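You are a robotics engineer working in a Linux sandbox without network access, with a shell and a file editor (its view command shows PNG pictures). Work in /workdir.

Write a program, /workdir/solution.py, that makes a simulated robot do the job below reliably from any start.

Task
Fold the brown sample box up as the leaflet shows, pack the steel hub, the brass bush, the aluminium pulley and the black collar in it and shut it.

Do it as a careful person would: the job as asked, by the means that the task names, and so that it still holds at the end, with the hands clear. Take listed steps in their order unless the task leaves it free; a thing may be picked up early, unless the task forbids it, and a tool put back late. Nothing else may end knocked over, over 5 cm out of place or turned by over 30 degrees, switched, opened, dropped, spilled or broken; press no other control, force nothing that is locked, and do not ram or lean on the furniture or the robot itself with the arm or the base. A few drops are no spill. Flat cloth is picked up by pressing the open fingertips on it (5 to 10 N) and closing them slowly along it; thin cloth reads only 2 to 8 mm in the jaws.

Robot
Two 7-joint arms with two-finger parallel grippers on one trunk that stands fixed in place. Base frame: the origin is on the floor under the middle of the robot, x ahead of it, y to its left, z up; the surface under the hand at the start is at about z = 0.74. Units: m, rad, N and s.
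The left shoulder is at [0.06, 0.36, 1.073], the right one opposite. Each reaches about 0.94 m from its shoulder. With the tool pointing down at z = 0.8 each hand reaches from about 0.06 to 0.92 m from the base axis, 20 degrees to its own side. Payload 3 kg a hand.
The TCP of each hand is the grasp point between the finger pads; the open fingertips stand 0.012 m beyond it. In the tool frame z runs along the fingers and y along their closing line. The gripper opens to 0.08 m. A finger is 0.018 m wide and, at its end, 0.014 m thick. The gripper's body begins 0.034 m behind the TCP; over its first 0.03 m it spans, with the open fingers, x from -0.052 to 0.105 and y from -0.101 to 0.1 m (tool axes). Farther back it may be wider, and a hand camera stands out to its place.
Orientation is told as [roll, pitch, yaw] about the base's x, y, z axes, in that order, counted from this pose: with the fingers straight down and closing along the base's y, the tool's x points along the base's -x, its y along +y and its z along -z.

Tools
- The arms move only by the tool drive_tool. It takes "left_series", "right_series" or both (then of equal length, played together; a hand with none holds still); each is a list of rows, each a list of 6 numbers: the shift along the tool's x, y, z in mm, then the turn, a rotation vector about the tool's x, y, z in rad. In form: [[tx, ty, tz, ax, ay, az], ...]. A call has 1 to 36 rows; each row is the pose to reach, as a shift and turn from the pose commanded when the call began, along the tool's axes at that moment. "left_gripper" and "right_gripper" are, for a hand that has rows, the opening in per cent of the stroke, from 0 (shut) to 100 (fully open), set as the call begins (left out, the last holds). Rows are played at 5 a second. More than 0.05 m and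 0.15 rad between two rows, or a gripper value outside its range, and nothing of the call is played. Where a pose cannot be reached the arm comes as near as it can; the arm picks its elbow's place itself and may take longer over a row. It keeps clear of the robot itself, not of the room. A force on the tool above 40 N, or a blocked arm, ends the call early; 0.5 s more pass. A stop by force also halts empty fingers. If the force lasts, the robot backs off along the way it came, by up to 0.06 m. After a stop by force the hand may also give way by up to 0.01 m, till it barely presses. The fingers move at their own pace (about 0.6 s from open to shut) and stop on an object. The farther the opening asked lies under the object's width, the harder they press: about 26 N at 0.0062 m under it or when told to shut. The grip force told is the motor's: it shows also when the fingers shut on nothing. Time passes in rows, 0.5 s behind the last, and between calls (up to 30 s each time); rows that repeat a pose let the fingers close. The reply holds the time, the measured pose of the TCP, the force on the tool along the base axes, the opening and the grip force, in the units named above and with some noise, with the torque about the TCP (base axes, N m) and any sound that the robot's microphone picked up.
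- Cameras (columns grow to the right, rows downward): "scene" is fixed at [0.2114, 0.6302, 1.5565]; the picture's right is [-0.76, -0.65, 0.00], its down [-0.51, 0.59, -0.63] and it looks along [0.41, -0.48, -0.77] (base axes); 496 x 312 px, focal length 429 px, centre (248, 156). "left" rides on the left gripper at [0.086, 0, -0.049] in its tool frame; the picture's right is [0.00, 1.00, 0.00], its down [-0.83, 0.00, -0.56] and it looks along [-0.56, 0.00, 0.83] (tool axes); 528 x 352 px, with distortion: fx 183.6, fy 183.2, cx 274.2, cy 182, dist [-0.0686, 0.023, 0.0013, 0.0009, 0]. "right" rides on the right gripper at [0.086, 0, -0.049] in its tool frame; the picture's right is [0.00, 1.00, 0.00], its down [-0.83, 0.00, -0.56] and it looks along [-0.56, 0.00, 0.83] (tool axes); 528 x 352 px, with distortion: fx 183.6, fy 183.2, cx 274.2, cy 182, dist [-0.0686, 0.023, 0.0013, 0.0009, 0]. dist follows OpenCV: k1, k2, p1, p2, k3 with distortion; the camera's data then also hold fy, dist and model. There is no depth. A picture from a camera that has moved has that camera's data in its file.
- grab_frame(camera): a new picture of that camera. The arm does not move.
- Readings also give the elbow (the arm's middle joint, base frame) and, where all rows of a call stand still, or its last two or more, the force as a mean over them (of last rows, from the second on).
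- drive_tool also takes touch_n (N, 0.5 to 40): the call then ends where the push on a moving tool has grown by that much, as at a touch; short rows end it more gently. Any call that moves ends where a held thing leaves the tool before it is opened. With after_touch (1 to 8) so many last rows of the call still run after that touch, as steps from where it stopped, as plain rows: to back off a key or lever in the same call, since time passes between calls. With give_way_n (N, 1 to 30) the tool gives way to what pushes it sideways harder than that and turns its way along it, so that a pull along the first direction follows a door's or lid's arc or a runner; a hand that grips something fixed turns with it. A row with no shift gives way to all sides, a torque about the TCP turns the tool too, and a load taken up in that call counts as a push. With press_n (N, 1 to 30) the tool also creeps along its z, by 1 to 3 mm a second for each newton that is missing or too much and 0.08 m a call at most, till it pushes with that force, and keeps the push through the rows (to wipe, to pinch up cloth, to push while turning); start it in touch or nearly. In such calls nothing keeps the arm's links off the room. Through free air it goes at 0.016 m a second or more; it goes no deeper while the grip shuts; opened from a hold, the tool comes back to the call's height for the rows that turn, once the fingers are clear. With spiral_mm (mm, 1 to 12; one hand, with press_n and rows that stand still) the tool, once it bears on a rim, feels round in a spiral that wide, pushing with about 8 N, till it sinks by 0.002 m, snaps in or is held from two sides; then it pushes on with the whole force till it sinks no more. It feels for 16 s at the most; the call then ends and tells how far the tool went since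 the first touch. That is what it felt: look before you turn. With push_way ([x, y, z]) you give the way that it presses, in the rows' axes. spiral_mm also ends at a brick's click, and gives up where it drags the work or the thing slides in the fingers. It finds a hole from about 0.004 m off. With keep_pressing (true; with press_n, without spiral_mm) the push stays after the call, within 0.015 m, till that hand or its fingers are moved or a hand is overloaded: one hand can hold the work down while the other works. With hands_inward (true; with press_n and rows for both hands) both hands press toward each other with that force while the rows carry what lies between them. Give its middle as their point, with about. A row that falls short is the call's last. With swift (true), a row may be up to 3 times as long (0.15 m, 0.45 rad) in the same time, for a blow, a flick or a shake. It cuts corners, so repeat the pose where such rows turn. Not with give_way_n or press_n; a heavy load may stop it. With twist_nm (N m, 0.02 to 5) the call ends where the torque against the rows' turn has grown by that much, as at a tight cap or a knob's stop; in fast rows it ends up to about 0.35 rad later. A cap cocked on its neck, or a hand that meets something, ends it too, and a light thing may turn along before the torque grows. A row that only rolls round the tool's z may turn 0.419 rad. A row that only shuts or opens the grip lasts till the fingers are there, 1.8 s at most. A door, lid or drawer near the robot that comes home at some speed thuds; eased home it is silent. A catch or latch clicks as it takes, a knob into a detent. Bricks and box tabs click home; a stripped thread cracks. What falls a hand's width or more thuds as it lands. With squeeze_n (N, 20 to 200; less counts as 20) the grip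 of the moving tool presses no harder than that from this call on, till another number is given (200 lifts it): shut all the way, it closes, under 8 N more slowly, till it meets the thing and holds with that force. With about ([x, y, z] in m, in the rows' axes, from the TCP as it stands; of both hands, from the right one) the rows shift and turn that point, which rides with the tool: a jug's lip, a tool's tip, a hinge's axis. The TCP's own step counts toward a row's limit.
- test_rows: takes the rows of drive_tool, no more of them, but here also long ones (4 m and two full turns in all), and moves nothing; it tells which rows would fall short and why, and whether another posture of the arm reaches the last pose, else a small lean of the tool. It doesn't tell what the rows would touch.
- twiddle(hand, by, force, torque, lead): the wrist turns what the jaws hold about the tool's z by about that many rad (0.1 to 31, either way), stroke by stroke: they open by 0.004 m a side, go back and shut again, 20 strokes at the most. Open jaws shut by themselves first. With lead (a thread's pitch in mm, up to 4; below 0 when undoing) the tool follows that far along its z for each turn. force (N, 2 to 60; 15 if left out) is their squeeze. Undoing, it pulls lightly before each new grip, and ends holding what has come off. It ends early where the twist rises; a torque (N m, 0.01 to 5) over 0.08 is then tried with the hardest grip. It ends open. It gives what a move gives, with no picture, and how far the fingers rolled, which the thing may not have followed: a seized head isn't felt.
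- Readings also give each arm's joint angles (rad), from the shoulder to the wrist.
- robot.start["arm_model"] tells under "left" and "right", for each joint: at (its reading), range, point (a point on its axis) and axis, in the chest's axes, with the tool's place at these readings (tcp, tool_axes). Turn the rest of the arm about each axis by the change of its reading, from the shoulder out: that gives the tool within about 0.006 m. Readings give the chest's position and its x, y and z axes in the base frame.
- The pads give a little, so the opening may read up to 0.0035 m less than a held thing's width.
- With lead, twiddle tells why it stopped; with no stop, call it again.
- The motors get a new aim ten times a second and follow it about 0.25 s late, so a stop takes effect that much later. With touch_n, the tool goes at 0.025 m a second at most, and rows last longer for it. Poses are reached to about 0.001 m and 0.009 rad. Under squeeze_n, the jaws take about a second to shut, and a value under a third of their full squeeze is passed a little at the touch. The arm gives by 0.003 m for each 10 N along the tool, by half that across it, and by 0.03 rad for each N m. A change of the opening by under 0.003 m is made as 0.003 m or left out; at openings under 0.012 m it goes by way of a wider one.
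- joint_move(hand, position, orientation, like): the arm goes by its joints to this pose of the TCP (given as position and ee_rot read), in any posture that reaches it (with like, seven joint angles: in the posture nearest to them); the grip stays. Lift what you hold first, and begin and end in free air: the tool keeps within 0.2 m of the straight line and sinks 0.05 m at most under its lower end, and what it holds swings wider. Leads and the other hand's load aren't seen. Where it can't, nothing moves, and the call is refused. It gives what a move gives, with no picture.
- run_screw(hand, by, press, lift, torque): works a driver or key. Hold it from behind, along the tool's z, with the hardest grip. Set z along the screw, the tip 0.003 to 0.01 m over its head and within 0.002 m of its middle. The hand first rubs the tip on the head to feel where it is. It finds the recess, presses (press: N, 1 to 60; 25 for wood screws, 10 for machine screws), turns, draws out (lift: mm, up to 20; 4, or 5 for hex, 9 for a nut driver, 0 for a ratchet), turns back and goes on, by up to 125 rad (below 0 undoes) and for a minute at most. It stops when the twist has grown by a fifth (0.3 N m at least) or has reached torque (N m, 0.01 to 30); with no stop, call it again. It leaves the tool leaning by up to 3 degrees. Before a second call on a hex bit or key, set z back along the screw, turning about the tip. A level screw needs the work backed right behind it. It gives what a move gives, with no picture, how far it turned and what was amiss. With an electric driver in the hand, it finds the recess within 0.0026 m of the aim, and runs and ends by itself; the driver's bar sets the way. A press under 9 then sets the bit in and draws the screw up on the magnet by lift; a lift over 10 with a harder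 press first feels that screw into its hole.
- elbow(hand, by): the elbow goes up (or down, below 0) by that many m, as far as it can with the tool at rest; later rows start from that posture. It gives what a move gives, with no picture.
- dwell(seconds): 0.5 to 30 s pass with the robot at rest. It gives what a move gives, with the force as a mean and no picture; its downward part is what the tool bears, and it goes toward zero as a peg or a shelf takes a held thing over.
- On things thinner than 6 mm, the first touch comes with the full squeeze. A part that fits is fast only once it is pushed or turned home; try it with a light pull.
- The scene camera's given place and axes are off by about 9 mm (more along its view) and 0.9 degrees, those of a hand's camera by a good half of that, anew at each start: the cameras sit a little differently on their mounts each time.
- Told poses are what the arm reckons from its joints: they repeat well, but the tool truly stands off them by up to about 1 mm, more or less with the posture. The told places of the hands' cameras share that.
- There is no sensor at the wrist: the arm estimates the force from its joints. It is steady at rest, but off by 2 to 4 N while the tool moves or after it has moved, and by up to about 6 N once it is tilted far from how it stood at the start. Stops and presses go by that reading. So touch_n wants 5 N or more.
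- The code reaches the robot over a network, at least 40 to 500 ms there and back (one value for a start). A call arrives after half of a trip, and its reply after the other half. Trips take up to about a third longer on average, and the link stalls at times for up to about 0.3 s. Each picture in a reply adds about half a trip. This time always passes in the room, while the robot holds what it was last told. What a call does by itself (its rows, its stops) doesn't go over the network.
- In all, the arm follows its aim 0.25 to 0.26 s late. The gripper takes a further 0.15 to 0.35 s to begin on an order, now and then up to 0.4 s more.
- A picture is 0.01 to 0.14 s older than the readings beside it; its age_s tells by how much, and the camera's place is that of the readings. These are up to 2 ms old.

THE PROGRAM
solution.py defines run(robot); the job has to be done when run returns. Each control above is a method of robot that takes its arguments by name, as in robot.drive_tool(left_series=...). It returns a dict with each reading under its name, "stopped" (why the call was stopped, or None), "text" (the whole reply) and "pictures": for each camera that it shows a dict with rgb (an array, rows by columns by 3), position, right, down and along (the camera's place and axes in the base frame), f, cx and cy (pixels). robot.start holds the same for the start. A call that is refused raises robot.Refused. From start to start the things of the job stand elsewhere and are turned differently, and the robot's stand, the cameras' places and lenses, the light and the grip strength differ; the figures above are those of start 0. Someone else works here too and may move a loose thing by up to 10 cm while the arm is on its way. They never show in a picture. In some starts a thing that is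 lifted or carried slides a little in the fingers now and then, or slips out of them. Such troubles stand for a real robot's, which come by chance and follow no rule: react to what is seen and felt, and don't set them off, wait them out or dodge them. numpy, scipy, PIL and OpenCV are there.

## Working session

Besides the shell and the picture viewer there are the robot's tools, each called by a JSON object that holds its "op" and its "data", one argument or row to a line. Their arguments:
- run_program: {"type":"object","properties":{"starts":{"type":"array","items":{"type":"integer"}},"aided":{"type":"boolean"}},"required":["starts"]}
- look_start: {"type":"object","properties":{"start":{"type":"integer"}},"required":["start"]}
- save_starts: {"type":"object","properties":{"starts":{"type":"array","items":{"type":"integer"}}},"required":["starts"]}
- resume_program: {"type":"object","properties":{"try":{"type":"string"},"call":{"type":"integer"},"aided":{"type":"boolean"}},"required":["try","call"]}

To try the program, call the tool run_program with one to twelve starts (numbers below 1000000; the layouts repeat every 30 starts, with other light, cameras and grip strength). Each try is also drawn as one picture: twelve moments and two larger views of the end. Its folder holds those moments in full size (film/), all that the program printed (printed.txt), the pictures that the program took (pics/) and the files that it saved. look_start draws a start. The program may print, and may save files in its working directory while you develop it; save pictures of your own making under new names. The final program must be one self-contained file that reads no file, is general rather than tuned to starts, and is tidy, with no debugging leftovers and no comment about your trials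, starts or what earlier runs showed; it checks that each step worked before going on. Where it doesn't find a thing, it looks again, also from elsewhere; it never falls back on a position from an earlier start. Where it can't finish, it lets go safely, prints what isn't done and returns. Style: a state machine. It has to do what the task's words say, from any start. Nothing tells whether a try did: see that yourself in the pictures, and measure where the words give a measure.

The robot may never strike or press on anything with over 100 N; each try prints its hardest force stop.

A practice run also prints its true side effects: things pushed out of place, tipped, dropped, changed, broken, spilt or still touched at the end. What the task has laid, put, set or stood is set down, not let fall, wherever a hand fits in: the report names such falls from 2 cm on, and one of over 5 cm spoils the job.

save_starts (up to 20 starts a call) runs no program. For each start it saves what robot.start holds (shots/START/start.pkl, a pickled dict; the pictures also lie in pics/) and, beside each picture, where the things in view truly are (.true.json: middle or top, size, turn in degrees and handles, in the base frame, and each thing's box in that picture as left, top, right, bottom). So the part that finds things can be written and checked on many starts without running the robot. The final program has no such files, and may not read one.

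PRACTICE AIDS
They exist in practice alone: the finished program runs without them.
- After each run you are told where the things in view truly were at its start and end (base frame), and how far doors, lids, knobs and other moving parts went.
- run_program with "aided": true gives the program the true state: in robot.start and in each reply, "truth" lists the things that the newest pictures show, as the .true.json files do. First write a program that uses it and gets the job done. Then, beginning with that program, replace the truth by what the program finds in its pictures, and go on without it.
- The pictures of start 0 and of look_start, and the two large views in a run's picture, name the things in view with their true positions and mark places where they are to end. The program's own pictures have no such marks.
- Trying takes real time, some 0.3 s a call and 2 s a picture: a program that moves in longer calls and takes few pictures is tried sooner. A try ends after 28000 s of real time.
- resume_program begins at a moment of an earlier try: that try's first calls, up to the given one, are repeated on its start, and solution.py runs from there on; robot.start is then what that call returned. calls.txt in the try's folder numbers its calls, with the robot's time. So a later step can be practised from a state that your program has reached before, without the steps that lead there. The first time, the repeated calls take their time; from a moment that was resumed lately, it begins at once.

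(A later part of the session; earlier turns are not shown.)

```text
truly, at the end (base frame, m): brass bush middle [0.657, -0.324, 0.75], turned 131.0 degrees; brown sample box left lid wing middle [0.523, -0.097, 0.771], turned to 88.4 degrees (shut 90.0, open 0.0); brown sample box right lid wing middle [0.668, -0.173, 0.771], turned to 92.9 degrees (shut 90.0, open 0.0); brown sample box left side middle [0.517, -0.098, 0.766], turned to 89.3 degrees (shut 90.0, open 0.0); brown sample box right side middle [0.671, -0.179, 0.766], turned to 89.3 degrees (shut 90.0, open 0.0); brown sample box lid middle [0.597, -0.132, 0.789], turned to 93.0 degrees (shut 90.0, open 0.0); brown sample box back wall middle [0.63, -0.07, 0.766], turned to 87.4 degrees (shut 90.0, open 0.0); brown sample box wall top middle [0.56, -0.204, 0.79], turned to 79.9 degrees (shut 90.0, open 0.0); brown sample box inner wall middle [0.562, -0.2, 0.767], turned to 99.2 degrees (shut 90.0, open 0.0); brown sample box front wall middle [0.559, -0.207, 0.766], turned to 89.5 degrees (shut 90.0, open 0.0)
truly, parts that move: brown sample box right back ear turns from 90 (shut) to 0 (open) degrees: 0 at the start, -12.7 to 142.8 on the way, 89.4 at the end; brown sample box right side turns from 90 (shut) to 0 (open) degrees: 0 at the start, 0 to 142.1 on the way, 89.3 at the end; brown sample box lid flap turns from 90 (shut) to 0 (open) degrees: 0 at the start, 0 to 101.9 on the way, 86.7 at the end; brown sample box back wall turns from 90 (shut) to 0 (open) degrees: -0 at the start, -0.9 to 90.5 on the way, 87.4 at the end; brown sample box right lid wing turns from 90 (shut) to 0 (open) degrees: 0 at the start, 0 to 156.5 on the way, 92.9 at the end; brown sample box right front ear turns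 from 90 (shut) to 0 (open) degrees: -0 at the start, -12.4 to 141.9 on the way, 89.6 at the end; brown sample box lid turns from 90 (shut) to 0 (open) degrees: 0 at the start, -0.3 to 93 on the way, 93 at the end; brown sample box front wall turns from 90 (shut) to 0 (open) degrees: -0 at the start, -0.1 to 91.5 on the way, 89.5 at the end
Setback while locking the inner wall: the left hand fell short
The box is folded, packed and shut.
[749] end Ls89 Rs89 Lf90 Rf90 Lb89 Rb89 F90 Top80 In99 B87 Lid93 Lw88 Rw93 Fl87 clicks2 [ 35.1 -26.8  13. ] [ 141.4 -134.8   10. ]

start 14: the program ran to its end; ended at 1656 s after 698 calls; force stops 0; side effects: none; picture: runs/101_start14/film.png
truly, at the start (base frame, m): brown sample box middle [0.656, 0.299, 0.741], turned -12.0 degrees; steel hub middle [0.756, 0.102, 0.75], turned 94.0 degrees; brown sample box inside top [0.656, 0.3, 0.743], turned -12.0 degrees; brass bush middle [0.725, -0.028, 0.75], turned 80.0 degrees; aluminium pulley middle [0.577, -0.236, 0.75], turned -61.0 degrees; black collar middle [0.526, -0.103, 0.748], turned 76.0 degrees; brown sample box left side middle [0.548, 0.322, 0.741], turned to 0.0 degrees (shut 90.0, open 0.0); brown sample box left front ear middle [0.526, 0.222, 0.741], turned to -0.0 degrees (shut 90.0, open 0.0); brown sample box left back ear middle [0.569, 0.42, 0.741], turned to 0.0 degrees (shut 90.0, open 0.0); brown sample box front wall middle [0.634, 0.2, 0.741], turned to -0.0 degrees (shut 90.0, open 0.0); brown sample box back wall middle [0.677, 0.397, 0.741], turned to -0.0 degrees (shut 90.0, open 0.0); brown sample box wall top middle [0.629, 0.173, 0.741], turned to -0.0 degrees (shut 90.0, open 0.0); brown sample box inner wall middle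 [0.623, 0.147, 0.741], turned to 0.0 degrees (shut 90.0, open 0.0); brown sample box left lid wing middle [0.6, 0.515, 0.741], turned to 0.0 degrees (shut 90.0, open 0.0); brown sample box right side middle [0.764, 0.275, 0.741], turned to 0.0 degrees (shut 90.0, open 0.0); brown sample box lid middle [0.697, 0.49, 0.741], turned to 0.0 degrees (shut 90.0, open 0.0)
truly, at the end (base frame, m): brown sample box middle [0.531, -0.137, 0.741], turned -27.0 degrees; steel hub middle [0.514, -0.096, 0.753], turned -32.0 degrees; brown sample box inside top [0.532, -0.135, 0.743], turned -27.0 degrees; brass bush middle [0.58, -0.131, 0.753], turned -13.0 degrees; aluminium pulley middle [0.549, -0.181, 0.753], turned -101.0 degrees; black collar middle [0.509, -0.283, 0.748], turned 76.0 degrees; brown sample box left lid wing middle [0.53, 0.039, 0.837], turned to 93.3 degrees (shut 90.0, open 0.0); brown sample box lid flap middle [0.629, 0.055, 0.889], turned to 58.9 degrees (shut 90.0, open 0.0); brown sample box right side middle [0.609, -0.176, 0.766], turned to 88.7 degrees (shut 90.0, open 0.0); brown sample box lid middle [0.607, 0.011, 0.822], turned to -0.1 degrees (shut 90.0, open 0.0); brown sample box right lid wing middle [0.674, -0.035, 0.837], turned to 93.8 degrees (shut 90.0, open 0.0); brown sample box left back ear middle [0.512, -0.042, 0.766], turned to 85.1 degrees (shut 90.0, open 0.0); brown sample box wall top middle [0.498, -0.202, 0.79], turned to 80.8 degrees (shut 90.0, open 0.0); brown sample box right back ear middle [0.62, -0.097, 0.766], turned to 84.9 degrees (shut 90.0, open 0.0); brown sample box left side middle [0.454, -0.097, 0.766], turned to 88.8 degrees (shut 90.0, open 0.0); brown sample box inner wall middle [0.5, -0.199,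 0.767], turned to 98.2 degrees (shut 90.0, open 0.0)
truly, parts that move: brown sample box left side turns from 90 (shut) to 0 (open) degrees: 0 at the start, 0 to 143.6 on the way, 88.8 at the end; brown sample box left front ear turns from 90 (shut) to 0 (open) degrees: -0 at the start, -16.5 to 144.7 on the way, 89.6 at the end; brown sample box left back ear turns from 90 (shut) to 0 (open) degrees: 0 at the start, -16.8 to 143.1 on the way, 85.1 at the end; brown sample box front wall turns from 90 (shut) to 0 (open) degrees: -0 at the start, -0 to 91.4 on the way, 89.5 at the end; brown sample box back wall turns from 90 (shut) to 0 (open) degrees: -0 at the start, -1 to 42.2 on the way, 42.1 at the end; brown sample box wall top turns from 90 (shut) to 0 (open) degrees: -0 at the start, -0.2 to 80.8 on the way, 80.8 at the end; brown sample box inner wall turns from 90 (shut) to 0 (open) degrees: 0 at the start, 0 to 117.6 on the way, 98.2 at the end; brown sample box left lid wing turns from 90 (shut) to 0 (open) degrees: 0 at the start, 0 to 156.5 on the way, 93.3 at the end
Setback while folding the sides up: the right side stands at -1 degrees
Setback while locking the inner wall: the left hand fell short
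Setback while packing the parts: the left and right hand could not get to its place
Setback while shutting the lid: the left and right hand could not get to its place
Setback while shutting the lid: the left hand could not get to its place
Setback while shutting the lid: the left hand could not get to its place
Not done: shutting the lid
[698] end Ls89 Rs89 Lf90 Rf90 Lb85 Rb85 F90 Top81 In98 B44 Lw93 Rw94 Fl59 clicks2 [-33.7  28.4  13. ] [41.  27.4 13. ] [ 36.2 -31.

start 17: the program ran to its end; ended at 1734 s after 729 calls; force stops 0; side effects: none; picture: runs/101_start17/film.png
truly, at the start (base frame, m): brown sample box middle [0.581, 0.267, 0.741], turned 25.0 degrees; steel hub middle [0.712, -0.096, 0.75], turned -30.0 degrees; brown sample box inside top [0.581, 0.269, 0.743], turned 25.0 degrees; brass bush middle [0.541, -0.01, 0.75], turned 53.0 degrees; aluminium pulley middle [0.485, -0.176, 0.75], turned -30.0 degrees; black collar middle [0.651, -0.003, 0.748], turned -157.0 degrees; brown sample box right side middle [0.682, 0.314, 0.741], turned to 0.0 degrees (shut 90.0, open 0.0); brown sample box front wall middle [0.624, 0.176, 0.741], turned to -0.0 degrees (shut 90.0, open 0.0); brown sample box right front ear middle [0.725, 0.221, 0.741], turned to -0.0 degrees (shut 90.0, open 0.0); brown sample box wall top middle [0.635, 0.151, 0.741], turned to -0.0 degrees (shut 90.0, open 0.0); brown sample box back wall middle [0.539, 0.358, 0.741], turned to -0.0 degrees (shut 90.0, open 0.0); brown sample box inner wall middle [0.647, 0.126, 0.741], turned to 0.0 degrees (shut 90.0, open 0.0); brown sample box right back ear middle [0.639, 0.404, 0.741], turned to 0.0 degrees (shut 90.0, open 0.0); brown sample box left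 side middle [0.481, 0.22, 0.741], turned to 0.0 degrees (shut 90.0, open 0.0); brown sample box left front ear middle [0.524, 0.128, 0.741], turned to -0.0 degrees (shut 90.0, open 0.0); brown sample box left back ear middle [0.439, 0.311, 0.741], turned to 0.0 degrees (shut 90.0, open 0.0)
truly, at the end (base frame, m): brown sample box right lid wing middle [0.6, -0.207, 0.771], turned to 94.1 degrees (shut 90.0, open 0.0); brown sample box left lid wing middle [0.468, -0.113, 0.77], turned to 91.4 degrees (shut 90.0, open 0.0); brown sample box right side middle [0.602, -0.214, 0.766], turned to 89.3 degrees (shut 90.0, open 0.0); brown sample box left side middle [0.461, -0.113, 0.766], turned to 89.3 degrees (shut 90.0, open 0.0); brown sample box lid middle [0.536, -0.158, 0.789], turned to 92.9 degrees (shut 90.0, open 0.0); brown sample box back wall middle [0.577, -0.101, 0.766], turned to 87.7 degrees (shut 90.0, open 0.0); brown sample box wall top middle [0.489, -0.223, 0.79], turned to 78.3 degrees (shut 90.0, open 0.0); brown sample box inner wall middle [0.491, -0.22, 0.767], turned to 100.7 degrees (shut 90.0, open 0.0); brown sample box front wall middle [0.487, -0.226, 0.766], turned to 89.5 degrees (shut 90.0, open 0.0)
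truly, parts that move: brown sample box right side turns from 90 (shut) to 0 (open) degrees: 0 at the start, 0 to 142.8 on the way, 89.3 at the end; brown sample box front wall turns from 90 (shut) to 0 (open) degrees: -0 at the start, -0.2 to 91.8 on the way, 89.5 at the end; brown sample box right front ear turns from 90 (shut) to 0 (open) degrees: -0 at the start, -14 to 140.2 on the way, 89.6 at the end; brown sample box wall top turns from 90 (shut) to 0 (open) degrees: -0 at the start, -0.1 to 79.9 on the way, 78.3 at the end; brown sample box back wall turns from 90 (shut) to 0 (open) degrees: -0 at the start, -1 to 90.5 on the way, 87.7 at the end; brown sample box inner wall turns from 90 (shut) to 0 (open) degrees: 0 at the start, 0 to 111.8 on the way, 100.7 at the end; brown sample box right back ear turns from 90 (shut) to 0 (open) degrees: 0 at the start, -14.2 to 143 on the way, 89.4 at the end; brown sample box left side turns from 90 (shut) to 0 (open) degrees: 0 at the start, 0 to 141.5 on the way, 89.3 at the end
Setback while packing the parts: stopped in row 5 (right hand): the held thing left the tool; the commanded pose is now the measur
Setback while packing the parts: stopped in row 5 (right hand): the held thing left the tool; the commanded pose is now the measur
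The box is folded, packed and shut.
[729] end Ls89 Rs89 Lf90 Rf90 Lb89 Rb89 F90 Top78 In101 B88 Lid93 Lw91 Rw94 Fl87 clicks2 [-34.3  25.2  13. ] [ 35.7 -29.1  13. ] [

start 20: the program ran to its end; ended at 1570 s after 681 calls; force stops 1, the hardest at 40 N; side effects: none; picture: runs/101_start20/film.png
truly, at the start (base frame, m): brown sample box middle [0.547, 0.227, 0.741], turned -19.0 degrees; steel hub middle [0.686, 0.001, 0.75], turned 99.0 degrees; brown sample box inside top [0.547, 0.229, 0.743], turned -19.0 degrees; brass bush middle [0.636, -0.15, 0.75], turned -58.0 degrees; aluminium pulley middle [0.622, -0.072, 0.75], turned -162.0 degrees; black collar middle [0.723, -0.123, 0.748], turned 74.0 degrees; brown sample box back wall middle [0.58, 0.322, 0.741], turned to -0.0 degrees (shut 90.0, open 0.0); brown sample box lid middle [0.611, 0.413, 0.741], turned to 0.0 degrees (shut 90.0, open 0.0); brown sample box left lid wing middle [0.517, 0.448, 0.741], turned to 0.0 degrees (shut 90.0, open 0.0); brown sample box left back ear middle [0.475, 0.358, 0.741], turned to 0.0 degrees (shut 90.0, open 0.0); brown sample box right lid wing middle [0.707, 0.383, 0.741], turned to 0.0 degrees (shut 90.0, open 0.0); brown sample box right back ear middle [0.684, 0.286, 0.741], turned to 0.0 degrees (shut 90.0, open 0.0); brown sample box lid flap middle [0.641, 0.499, 0.741], turned to 0.0 degrees (shut 90.0, open 0.0); brown sample box left side middle [0.442, 0.264, 0.741], turned to 0.0 degrees (shut 90.0, open 0.0); brown sample box right side middle [0.651, 0.191, 0.741], turned to 0.0 degrees (shut 90.0, open 0.0); leaflet middle [0.91, 0.365, 0.873], turned -101.0 degrees
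truly, at the end (base frame, m): black collar middle [0.752, -0.12, 0.748], turned 74.0 degrees; brown sample box left lid wing middle [0.455, -0.104, 0.771], turned to 92.0 degrees (shut 90.0, open 0.0); brown sample box right lid wing middle [0.602, -0.173, 0.771], turned to 93.3 degrees (shut 90.0, open 0.0); brown sample box left side middle [0.448, -0.105, 0.766], turned to 89.3 degrees (shut 90.0, open 0.0); brown sample box right side middle [0.605, -0.179, 0.766], turned to 89.3 degrees (shut 90.0, open 0.0); brown sample box lid middle [0.53, -0.136, 0.789], turned to 93.0 degrees (shut 90.0, open 0.0); brown sample box back wall middle [0.56, -0.072, 0.766], turned to 87.4 degrees (shut 90.0, open 0.0); brown sample box wall top middle [0.495, -0.209, 0.79], turned to 79.6 degrees (shut 90.0, open 0.0); brown sample box inner wall middle [0.497, -0.205, 0.767], turned to 99.4 degrees (shut 90.0, open 0.0); brown sample box front wall middle [0.494, -0.212, 0.766], turned to 89.5 degrees (shut 90.0, open 0.0)
truly, parts that move: brown sample box back wall turns from 90 (shut) to 0 (open) degrees: -0 at the start, -1 to 90.5 on the way, 87.4 at the end; brown sample box lid turns from 90 (shut) to 0 (open) degrees: 0 at the start, -0.3 to 93 on the way, 93 at the end; brown sample box left lid wing turns from 90 (shut) to 0 (open) degrees: 0 at the start, 0 to 155.2 on the way, 92 at the end; brown sample box left back ear turns from 90 (shut) to 0 (open) degrees: 0 at the start, -15 to 142.4 on the way, 89.4 at the end; brown sample box right lid wing turns from 90 (shut) to 0 (open) degrees: 0 at the start, 0 to 157.4 on the way, 93.3 at the end; brown sample box right back ear turns from 90 (shut) to 0 (open) degrees: 0 at the start, -14.6 to 141 on the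 way, 89.4 at the end; brown sample box lid flap turns from 90 (shut) to 0 (open) degrees: 0 at the start, 0 to 99.9 on the way, 86.7 at the end; brown sample box left side turns from 90 (shut) to 0 (open) degrees: 0 at the start, 0 to 143.2 on the way, 89.3 at the end
Setback while folding the sides up: the edge of the card was not felt
Setback while packing the parts: the left and right hand could not get to its place
Setback while shutting the lid: stopped in row 1 (right hand): the force on the tool passed its limit at 40 N (the readings are fr
The box is folded, packed and shut.
[681] end Ls89 Rs89 Lf90 Rf90 Lb89 Rb89 F90 Top80 In99 B87 Lid93 Lw92 Rw93 Fl87 clicks2 [-35.7  27.5  13. ] [39.5 27.5 13. ] [ 35.

start 21: the program ran to its end; ended at 993 s after 451 calls; force stops 0; side effects: none; picture: runs/101_start21/film.png
truly, at the start (base frame, m): brown sample box middle [0.443, 0.296, 0.741], turned -15.0 degrees; steel hub middle [0.357, 0.052, 0.75], turned -46.0 degrees; brown sample box inside top [0.444, 0.298, 0.743], turned -15.0 degrees; brass bush middle [0.611, -0.062, 0.75], turned -125.0 degrees; aluminium pulley middle [0.57, 0.036, 0.75], turned 108.0 degrees; black collar middle [0.392, -0.105, 0.748], turned 160.0 degrees; brown sample box back wall middle [0.469, 0.394, 0.741], turned to -0.0 degrees (shut 90.0, open 0.0); brown sample box left side middle [0.336, 0.325, 0.741], turned to 0.0 degrees (shut 90.0, open 0.0); brown sample box left back ear middle [0.362, 0.422, 0.741], turned to 0.0 degrees (shut 90.0, open 0.0); brown sample box front wall middle [0.417, 0.199, 0.741], turned to -0.0 degrees (shut 90.0, open 0.0); brown sample box right side middle [0.55, 0.268, 0.741], turned to 0.0 degrees (shut 90.0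, open 0.0); brown sample box right back ear middle [0.576, 0.365, 0.741], turned to 0.0 degrees (shut 90.0, open 0.0); brown sample box wall top middle [0.41, 0.173, 0.741], turned to -0.0 degrees (shut 90.0, open 0.0); brown sample box left front ear middle [0.31, 0.226, 0.741], turned to -0.0 degrees (shut 90.0, open 0.0); brown sample box inner wall middle [0.403, 0.147, 0.741], turned to 0.0 degrees (shut 90.0, open 0.0); brown sample box lid middle [0.494, 0.486, 0.741], turned to 0.0 degrees (shut 90.0, open 0.0)
truly, at the end (base frame, m): brown sample box middle [0.425, -0.13, 0.742], turned -26.0 degrees; steel hub middle [0.584, -0.161, 0.75], turned -46.0 degrees; brown sample box inside top [0.425, -0.129, 0.743], turned -26.0 degrees; brass bush middle [0.648, -0.084, 0.75], turned -125.0 degrees; aluminium pulley middle [0.688, -0.013, 0.75], turned 108.0 degrees; black collar middle [0.299, -0.315, 0.748], turned 168.0 degrees; brown sample box left lid wing middle [0.422, 0.093, 0.742], turned to 0.9 degrees (shut 90.0, open 0.0); brown sample box right back ear middle [0.512, -0.088, 0.766], turned to 83.2 degrees (shut 90.0, open 0.0); brown sample box right lid wing middle [0.602, 0.005, 0.742], turned to 0.7 degrees (shut 90.0, open 0.0); brown sample box back wall middle [0.469, -0.04, 0.742], turned to -0.0 degrees (shut 90.0, open 0.0); brown sample box lid middle [0.511, 0.046, 0.741], turned to 0.0 degrees (shut 90.0, open 0.0); brown sample box right side middle [0.503, -0.168, 0.766], turned to 88.8 degrees (shut 90.0, open 0.0); brown sample box lid flap middle [0.551, 0.128, 0.742], turned to 0.0 degrees (shut 90.0, open 0.0); brown sample box left back ear middle [0.404, -0.035, 0.766], turned to 84.2 degrees (shut 90.0, open 0.0); brown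 sample box right front ear middle [0.444, -0.221, 0.766], turned to 89.6 degrees (shut 90.0, open 0.0); brown sample box wall top middle [0.392, -0.196, 0.79], turned to 81.0 degrees (shut 90.0, open 0.0)
truly, parts that move: brown sample box back wall turns from 90 (shut) to 0 (open) degrees: -0 at the start, -0.9 to 6 on the way, -0 at the end; brown sample box left side turns from 90 (shut) to 0 (open) degrees: 0 at the start, 0 to 141.4 on the way, 88.8 at the end; brown sample box left back ear turns from 90 (shut) to 0 (open) degrees: 0 at the start, -11.1 to 142.4 on the way, 84.2 at the end; brown sample box front wall turns from 90 (shut) to 0 (open) degrees: -0 at the start, -0.2 to 91.9 on the way, 89.5 at the end; brown sample box right side turns from 90 (shut) to 0 (open) degrees: 0 at the start, 0 to 143.3 on the way, 88.8 at the end; brown sample box right back ear turns from 90 (shut) to 0 (open) degrees: 0 at the start, -16 to 140.8 on the way, 83.2 at the end; brown sample box wall top turns from 90 (shut) to 0 (open) degrees: -0 at the start, -0.2 to 81.1 on the way, 81 at the end; brown sample box left front ear turns from 90 (shut) to 0 (open) degrees: -0 at the start, -10.9 to 147.4 on the way, 89.6 at the end
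Setback while folding the wings: the edge of the card was not felt
Setback while folding the wings: the edge of the card was not felt
Setback while folding the wings: the edge of the card was not felt
Not done: folding the wings, folding the flap, folding the back wall up, packing the parts, shutting the lid
[451] end Ls89 Rs89 Lf90 Rf90 Lb84 Rb83 F90 Top81 In98 clicks2 [156.9  42.3  10. ] [180.6 139.6  10. ] [185.3 220.9  10. ] [ -31.5
```

```bash
cd /workdir; ls; wc -l src/*; ls runs | tail -15; cat mk.sh; cat tr.sh
```

```text
__pycache__
at.sh
dev.py
ed.py
eye.py
fing.pkl
kin.py
last.sh
lay.py
lib.py
mk.sh
mkprobe.sh
pics
probe.py
runs
shots
solution.py
src
start0
steps.py
tr.sh
v
vis.py
x.py
   90 src/a_geometry.py
  112 src/b_box.py
  188 src/c_vision.py
  142 src/d_bench.py
  215 src/e_arms.py
  174 src/f_plan.py
  339 src/g_folds.py
  401 src/h_job.py
 1661 total
099_start6
099_start9
100_start12
100_start28
100_start42
101_start1
101_start10
101_start14
101_start17
101_start2
101_start20
101_start21
101_start5
101_start6
101_start9
#!/bin/bash
# ./mk.sh final | ./mk.sh dev 'OPT=..;OPT=..' [patch.py]
cd /workdir; cat src/[a-z]_*.py > solution.py
if [ "$1" = dev ]; then cat dev.py >> solution.py; echo "TRUE_ANGLES=False;STOP=None;RESUME=None;TRIES=0;$2" >> solution.py; [ -n "$3" ] && cat $3 >> solution.py; fi
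python3 -c "exec(open('solution.py').read())"
#!/bin/bash
# ./tr.sh RUN [from-pattern] [n]
f=$(ls -d /workdir/runs/$1*/ | head -1)trace.txt
awk -v p="${2:-.}" '$0~p && !d {d=1} d' $f | grep -v -E "hold_down:[0-9]+/(press|fly)|views_from|untwist|withdraw|raise_elbow" | sed -E 's/^([0-9]+) t[0-9]+ ([a-z_]+:[0-9]+\/)?/\1 /; s/ e[lr]-?[0-9]+j[-0-9.,]+//g; s/ +\| +$//; s/\(the readings.*//' | cut -c1-${4:-170} | head -n ${3:-60}
```

```bash
cd /workdir; cat src/h_job.py
```

```text
# ---------------------------------------------------------------- the job

class Job:
    """A state machine. Each state is a method that checks its own work and gives the next state."""

    TRIES = 5
    SURVEY_PLACES = {'left': (410, 260, 450), 'right': (410, -200, 450)}
    STEPS = {
        'survey': 'finding the blank',
        'lay_blank': 'laying the blank ready',
        'fold_sides': 'folding the sides up',
        'fold_ears': 'turning the ears in',
        'fold_front': 'folding the front wall up',
        'lock_front': 'locking the inner wall',
        'fold_wings': 'folding the wings',
        'fold_flap': 'folding the flap',
        'fold_back': 'folding the back wall up',
        'pack': 'packing the parts',
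        'shut': 'shutting the lid',
    }

    def __init__(self, robot):
        self.robot = robot
        self.arms = Arms(robot)
        self.folder = Folder(self.arms)
        self.cameras = {hand: Camera() for hand in HANDS}
        self.box = self.bench = None
        self.places = {}         # the pose of the box for each stage

    def run(self, state='survey'):
        setbacks = dict.fromkeys(self.STEPS, 0)
        while state:
            try:
                state = getattr(self, state)()
            except (Setback, self.robot.Refused) as setback:
                print(f'Setback while {self.STEPS[state]}: {setback}')
                setbacks[state] += 1
                self.withdraw()
                if setbacks[state] >= self.TRIES:
                    undone = list(self.STEPS.values())[list(self.STEPS).index(state):]
                    print('Not done:', ', '.join(undone))
                    return
        print('The box is folded, packed and shut.')

    def withdraw(self):
        """Sets down what is held and backs the hands out along their fingers, one that bears on the box last."""
        arms = self.arms
        try:
            if arms.carrying and arms.width('right') > 20:
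                lowered = frame(origin=(0, 0, 15 - arms.aim['right'][2, 3])) @ arms.aim['right']
                arms.play({'right': lowered}, SLOW, touch_n=8)
            arms.carrying = False
            for hand in sorted(HANDS, key=lambda hand: arms.force(hand)[2]):
                if arms.aim[hand][2, 3] < 200:
                    if arms.width(hand) > 2:
                        arms.play({hand: arms.aim[hand]}, jaws={hand: np.clip(arms.width(hand) + 8, 48, STROKE)}, rest=3)
                    arms.play({hand: arms.aim[hand] @ frame(origin=(0, 0, -70))}, 8.0)
            arms.play({hand: frame(origin=(0, side * 70, 60)) @ arms.aim[hand]
                       for hand, side in zip(HANDS, (1, -1))}, 20.0)
        except Setback as setback:
            print(f'The hands stay where they are: {setback}')

    # ---- looking

    @property
    def base(self):
        return box_frame(self.box)

    def view(self, hand):
        return View(self.cameras[hand], self.robot.grab_frame(camera=hand)['pictures'][hand])

    def views_from(self, poses):
        self.arms.fly(poses, jaws=dict.fromkeys(poses, STROKE))
        return [self.view(hand) for hand in poses]

    def views_from_above(self):
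        self.arms.rise(160)
        self.arms.fly({hand: tool(TABLE, attitude(180), place) for hand, place in self.SURVEY_PLACES.items()},
                      jaws=dict.fromkeys(HANDS, STROKE))
        for hand in HANDS:
            self.arms.untwist(hand)
        return [self.view(hand) for hand in HANDS]

    def look_from_above(self, *creases):
        views = self.views_from_above()
        self.box, fit = locate(views, self.box, creases)
        if fit < 0.2:
            raise Setback('the box was not seen')
        return views

    def look(self, *creases):
        """Measures the box's pose and the named creases, from its ends or, once the lid is up, from its sides."""
        if self.arms.is_twisted():
            self.views_from_above()
        if self.box['back'] < 20:
            stands = {'left': (90, (0, 260, 170)), 'right': (-90, (0, -120, 170))}
        else:
            self.arms.rise(190)
            stands = {'left': (180, (-120, 40, 190)), 'right': (0, (120, 40, 190))}
        views = self.views_from({hand: tool(self.base, attitude(azimuth), place)
                                 for hand, (azimuth, place) in stands.items()})
        self.box, fit = locate(views, self.box, creases)
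        if fit < 0.5:
            self.look_from_above(*creases)

    def verify(self, creases, expected, least, most=180):
        """Looks whether creases that were just folded have come to rest where they should."""
        self.box.update(dict.fromkeys(creases, expected))
        self.look(*creases)
        for name in creases:
            if not least <= self.box[name] <= most:
                raise Setback(f'the {name} stands at {self.box[name]:.0f} degrees')

    def calibrate(self):
        """Finds how the cameras sit on the hands, from views of the flat blank from all round."""
        views = self.views_from_above()
        for hand in HANDS:
            home = self.arms.aim[hand]
            side = 1 if hand == 'left' else -1
            for azimuth, shift, height in ((180, (0, -110), 220), (180, (0, 110), 170), (180 - 90 * side, (0, 0), 200),
                                           (180 - 170 * side, (0, 0), 240)):
                place = carry(self.base, MIDDLE) + (shift[0], side * shift[1]) + 30 * unit(azimuth)
                place[1] = side * max(side * place[1], -90)
                while (self.bench.room(carry(flat(*place, azimuth), HAND_OUTLINE)).min() < 10
                       or np.linalg.norm(place - SHOULDER[hand]) > 700) and place[0] > 380:
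                    place[0] -= 10
                views += self.views_from({hand: tool(TABLE, attitude(azimuth), (*place, height))})
            self.arms.fly({hand: home})
        self.box, _ = locate(views[:2], self.box)
        self.box, fit = refine(views, self.box, POSE, list(self.cameras.values()), (10, 6, 3, 2))
        if fit < 0.6:
            raise Setback('the views of the blank do not agree')

    # ---- moving things about

    def take(self, place, others):
        """Picks up the part that lies near a place with the right hand; gives its radius and the hand's lean."""
        for _ in range(5):
            lean = grasp_lean(place)
            rotation = grasp_attitude(place, lean, others, self.box, self.bench)
            if self.box['back'] > 20:
                self.arms.rise(150, ['right'])
                self.arms.fly({'right': round_part(TABLE, rotation, place)(150)})
            found = fit_part(*self.views_from({'right': round_part(TABLE, rotation, place)(90)}), place + lattice(36, 2))
            if found is None:
                raise Missing('the part is not where it was seen')
            (name, place), moved = found, np.linalg.norm(found[1] - place)
            if moved < 8 and self.grasp(PARTS[name][0], round_part(TABLE, rotation, place)):
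                return PARTS[name][0], lean
        raise Setback(f'the {name} could not be gripped')

    def grasp(self, radius, pose_at):
        """Closes the right hand on a part and lifts it a little; if that fails, leaves it and gives False."""
        arms = self.arms
        arms.move({'right': pose_at(60)}, jaws={'right': 2 * radius + 18})
        arms.move({'right': pose_at(11)}, WARY)
        if arms.force('right')[2] < 10:
            arms.move({'right': pose_at(self.folder.level['right'] + 3.5)}, SLOW)
            arms.grip('right', 0, squeeze_n=40)
            if abs(arms.width('right') + 1.5 - 2 * radius) < 3:
                arms.carrying = True
                arms.move({'right': pose_at(16)}, 3.0)
                return True
            arms.grip('right', 2 * radius + 18)
        arms.move({'right': pose_at(60)}, WARY)
        return False

    def put(self, radius, pose_at, floor):
        """Sets the held part down on a floor of that height."""
        arms, height = self.arms, floor + self.folder.level['right'] + 3
        arms.move({'right': pose_at(height + 12)}, WARY)
        arms.move({'right': pose_at(height)}, 0.8)
        arms.carrying = False
        arms.grip('right', 2 * radius + 5)
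        arms.move({'right': pose_at(height + 25)}, WARY)
        arms.rise(110, ['right'])

    def busy_map(self, frames=()):
        """The distance from where the box will be worked on, or dragged along these frames."""
        return distance_to(covered([carry(flat(*pose), stage.zone) for stage, pose in self.places.items()]
                                   + [carry(pose, footprint(self.box)) for pose in frames]))

    def park(self, place, others, busy):
        """Moves a part to a free place within easy reach, and gives that place."""
        goal = parking_place(self.bench, busy, others, place)
        radius, lean = self.take(place, others)
        at_goal = round_part(TABLE, grasp_attitude(goal, lean, others, self.box, self.bench), goal)
        height = 35 if self.box['front'] < 20 else 70
        self.arms.rise(height + 12, ['right'], BRISK)
        self.arms.fly({'right': at_goal(height)})
        self.put(radius, at_goal, 0.0)
        return goal

    def clear_table(self, frames):
        """Parks the parts that lie in the box's way or almost out of reach."""
        busy, empty = self.busy_map(frames[1:]), []
        for _ in range(6):
            parts = [place for place in spot_parts(self.look_from_above(), self.box, self.bench)
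                     if sum(np.linalg.norm(place - other) < 20 for other in empty) < 2]
            in_the_way = [number for number, place in enumerate(parts)
                          if look_up(busy, place) < 28 or grasp_lean(place)]
            if not in_the_way:
                return
            for number in sorted(in_the_way, key=lambda number: parts[number][1]):
                try:
                    parts[number] = self.park(parts[number], parts[:number] + parts[number + 1:], busy)
                except Missing:
                    empty.append(parts[number])
                    break
        raise Setback('a part keeps lying in the way')

    def find_parts(self):
        """The places of the parts on the table; if none shows from above, both hands look from elsewhere."""
        parts = spot_parts(self.look_from_above(), self.box, self.bench)
        for shift in ((130, 100, -90), (130, -160, -90), (-40, -160, -90)):
            if parts:
                return parts
            parts = spot_parts(self.views_from({hand: tool(TABLE, attitude(180), np.add(place, shift))
                                                for hand, place in self.SURVEY_PLACES.items()}), self.box, self.bench)
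        return parts

    def pack_part(self, place, others, inside):
        """Takes a part from the table into the box; gives its radius and its place there."""
        if grasp_lean(place):
            place = self.park(place, others, self.busy_map())
        radius, _ = self.take(place, others)
        goal = place_inside(radius, inside)

        def in_box(height):
            return tool(self.base, attitude(-90), (*goal, height))

        self.arms.rise(80, ['right'], BRISK)
        beside_lid = carry(np.linalg.inv(self.base), place)[1] - 30
        if beside_lid > 0:
            self.arms.move({'right': frame(origin=-beside_lid * self.base[:3, 1]) @ self.arms.aim['right']})
        self.arms.fly({'right': in_box(68)})
        self.put(radius, in_box, CARD)
        return radius, goal

    def drag(self, frames):
        hand, point, azimuth, frames = choose_drag(self.box, frames, self.bench)

        def on_card(pose, height):
            return tool(pose, attitude(azimuth), (*point, height))

        self.arms.fly({hand: on_card(frames[0], 110)}, jaws={hand: STROKE})
        self.arms.move({hand: on_card(frames[0], 55)}, BRISK)
        height = self.arms.press(hand, lambda z: on_card(frames[0], z), CARD + self.folder.level[hand], 19)
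        self.arms.play({hand: [on_card(pose, height) for pose in frames]}, 2.5, 1.5)
        self.arms.rise(60, [hand], WARY)
        reached = self.arms.aim[hand] @ np.linalg.inv(on_card(TABLE, 48))
        self.box.update(x=reached[0, 3], y=reached[1, 3], yaw=bearing(reached[:, 0]))

    def is_laid(self, stage):
        """Whether the box lies near its place for a stage, with hardly less room than was planned."""
        poses = np.array([[self.box[key] for key in POSE], self.places[stage]])
        distance, angle = apart(*(flat(*pose) @ flat(*stage.centre) for pose in poses))
        slack, planned = stage.slack(self.bench, poses)
        return distance < 20 and angle < 6 and slack > min(12, planned - 8)

    def lay(self, stage):
        """Drags the box to its place for a stage, unless it lies there."""
        for drags in range(10):
            if self.is_laid(stage):
                if drags:
                    self.look()
                return
            self.clear_table(route(self.box, self.places[stage], self.bench))
            self.drag(route(self.box, self.places[stage], self.bench))
            self.look_from_above()
        raise Setback('the box would not slide to its place')

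    def get_ready(self, stage, *creases):
        self.look(*creases)
        self.lay(stage)

    def pair(self, offset, y):
        """For each hand the frame of its crease of a pair, with x across the panel."""
        return {hand: self.base @ flat(sign * offset, y, 90 - 90 * sign) for hand, sign in zip(HANDS, (-1, 1))}

    # ---- the states

    def survey(self):
        views = self.views_from_above()
        self.box = find_blank(views)
        self.bench = Bench(views, self.box)
        self.calibrate()
        self.bench = Bench(views, self.box)
        self.places = {**plan(self.bench, EDGE_STAGE, TRAY_STAGE), **plan(self.bench, WING_STAGE, LID_STAGE)}
        return 'lay_blank'

    def lay_blank(self):
        self.look_from_above()
        self.lay(EDGE_STAGE)
        self.calibrate()
        return 'fold_sides'

    def fold_sides(self):
        self.look('left side', 'right side')
        for hand, sign, stage in zip(HANDS, (-1, 1), (EDGE_STAGE, TRAY_STAGE)):
            side = f'{hand} side'
            if self.box[side] < 12:
                self.lay(stage)
                self.folder.fold_panel(hand, self.pair(HALF_X, 0)[hand], SIDE, 0, None,
                                       self.base, (-sign * 48, sign * 25), 45 + sign * 90, 12)
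                self.verify([side], 22, 12)
        for hand, sign in zip(HANDS, (-1, 1)):
            side = f'{hand} side'
            if self.box[side] < 76:
                self.lay(TRAY_STAGE)
                self.folder.fold_panel(hand, self.pair(HALF_X, 0)[hand], SIDE, self.box[side], 148,
                                       self.base, (0, sign * 150), sign * 90, 0)
                self.verify([side], 86, 76, 100)
        return 'fold_ears'

    def fold_ears(self):
        for end, word in ((-1, 'front'), (1, 'back')):
            names = [f'{hand} {word} ear' for hand in HANDS]
            self.get_ready(TRAY_STAGE, *names)
            ears = [(sign, self.box[f'{hand} side']) for hand, sign in (('right', 1), ('left', -1))
                    if self.box[f'{hand} {word} ear'] < 70]
            if ears:
                self.folder.turn_ears(self.base, end, ears, 142)
                self.verify(names, 85, 70)
                self.box.update(dict.fromkeys(names, 85))
        return 'fold_front'

    def fold_front(self):
        self.get_ready(EDGE_STAGE, 'front', 'top', 'left side', 'right side')
        if self.box['front'] < 18:
            self.folder.set_sides(self.pair(HALF_X, 0))
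            self.folder.raise_front(self.base, self.box)
            self.box.update({'top': 27, 'left side': 84, 'right side': 84})
            self.verify(['front'], 30, 18)
        return 'lock_front'

    def lock_front(self):
        locked = {'front': 90, 'top': 80, 'inner': 99, 'left side': 89, 'right side': 89,
                  'left front ear': 90, 'right front ear': 90}
        self.get_ready(EDGE_STAGE, 'front', 'top', 'inner')
        if self.box['front'] < 82:
            self.folder.roll_front(self.base, self.box)
            self.folder.press_front(self.base)
            self.box.update(locked)
            self.verify(['front'], 90, 82)
        self.box.update(locked)
        return 'fold_wings'

    def fold_wings(self):
        self.get_ready(WING_STAGE, 'left wing', 'right wing')
        for hand, sign in zip(HANDS, (-1, 1)):
            wing = f'{hand} wing'
            if self.box[wing] < 87:
                self.folder.fold_panel(hand, self.pair(WING_X, 207)[hand], WING, self.box[wing], 156,
                                       self.base, (-sign * 52, 207), 90 + 90 * sign, 14)
                self.verify([wing], 93, 87)
        return 'fold_flap'

    def fold_flap(self):
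        self.get_ready(LID_STAGE, 'flap')
        if self.box['flap'] < 48:
            self.folder.fold_panel('left', self.base @ flat(0, FLAP_Y, 90), FLAP, self.box['flap'], 97,
                                   self.base, (0, 150), -90, 0)
            self.verify(['flap'], 58, 48)
        return 'fold_back'

    def fold_back(self):
        self.get_ready(LID_STAGE, 'back')
        if self.box['back'] < 25:
            self.folder.raise_back(self.base)
            self.verify(['back'], 42, 25)
        return 'pack'

    def pack(self):
        for _ in range(5):
            self.look('back')
            self.arms.fly({'left': tool(TABLE, attitude(180), self.SURVEY_PLACES['left'])})
            inside = parts_inside(*self.views_from({'right': tool(self.base, attitude(-90), (0, 20, 130))}), self.base)
            if len(inside) == len(PARTS):
                return 'shut'
            parts = self.find_parts()
            if not parts:
                raise Setback('a part was not found')
            while parts and len(inside) < len(PARTS):
                with suppress(Missing):
                    inside.append(self.pack_part(parts.pop(0), parts, inside))
        raise Setback('not all parts are seen in the box')

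    def shut(self):
        self.look('back', 'lid')
        if self.box['back'] + self.box['lid'] < 165:
            self.folder.shut_lid(self.base, self.box)
            self.box.update(back=88, flap=88)
            self.verify(['lid'], 90, 77)
        self.folder.level_lid(self.base)
        self.verify(['lid'], 92, 87)
        return None


def run(robot):
    Job(robot).run()
```

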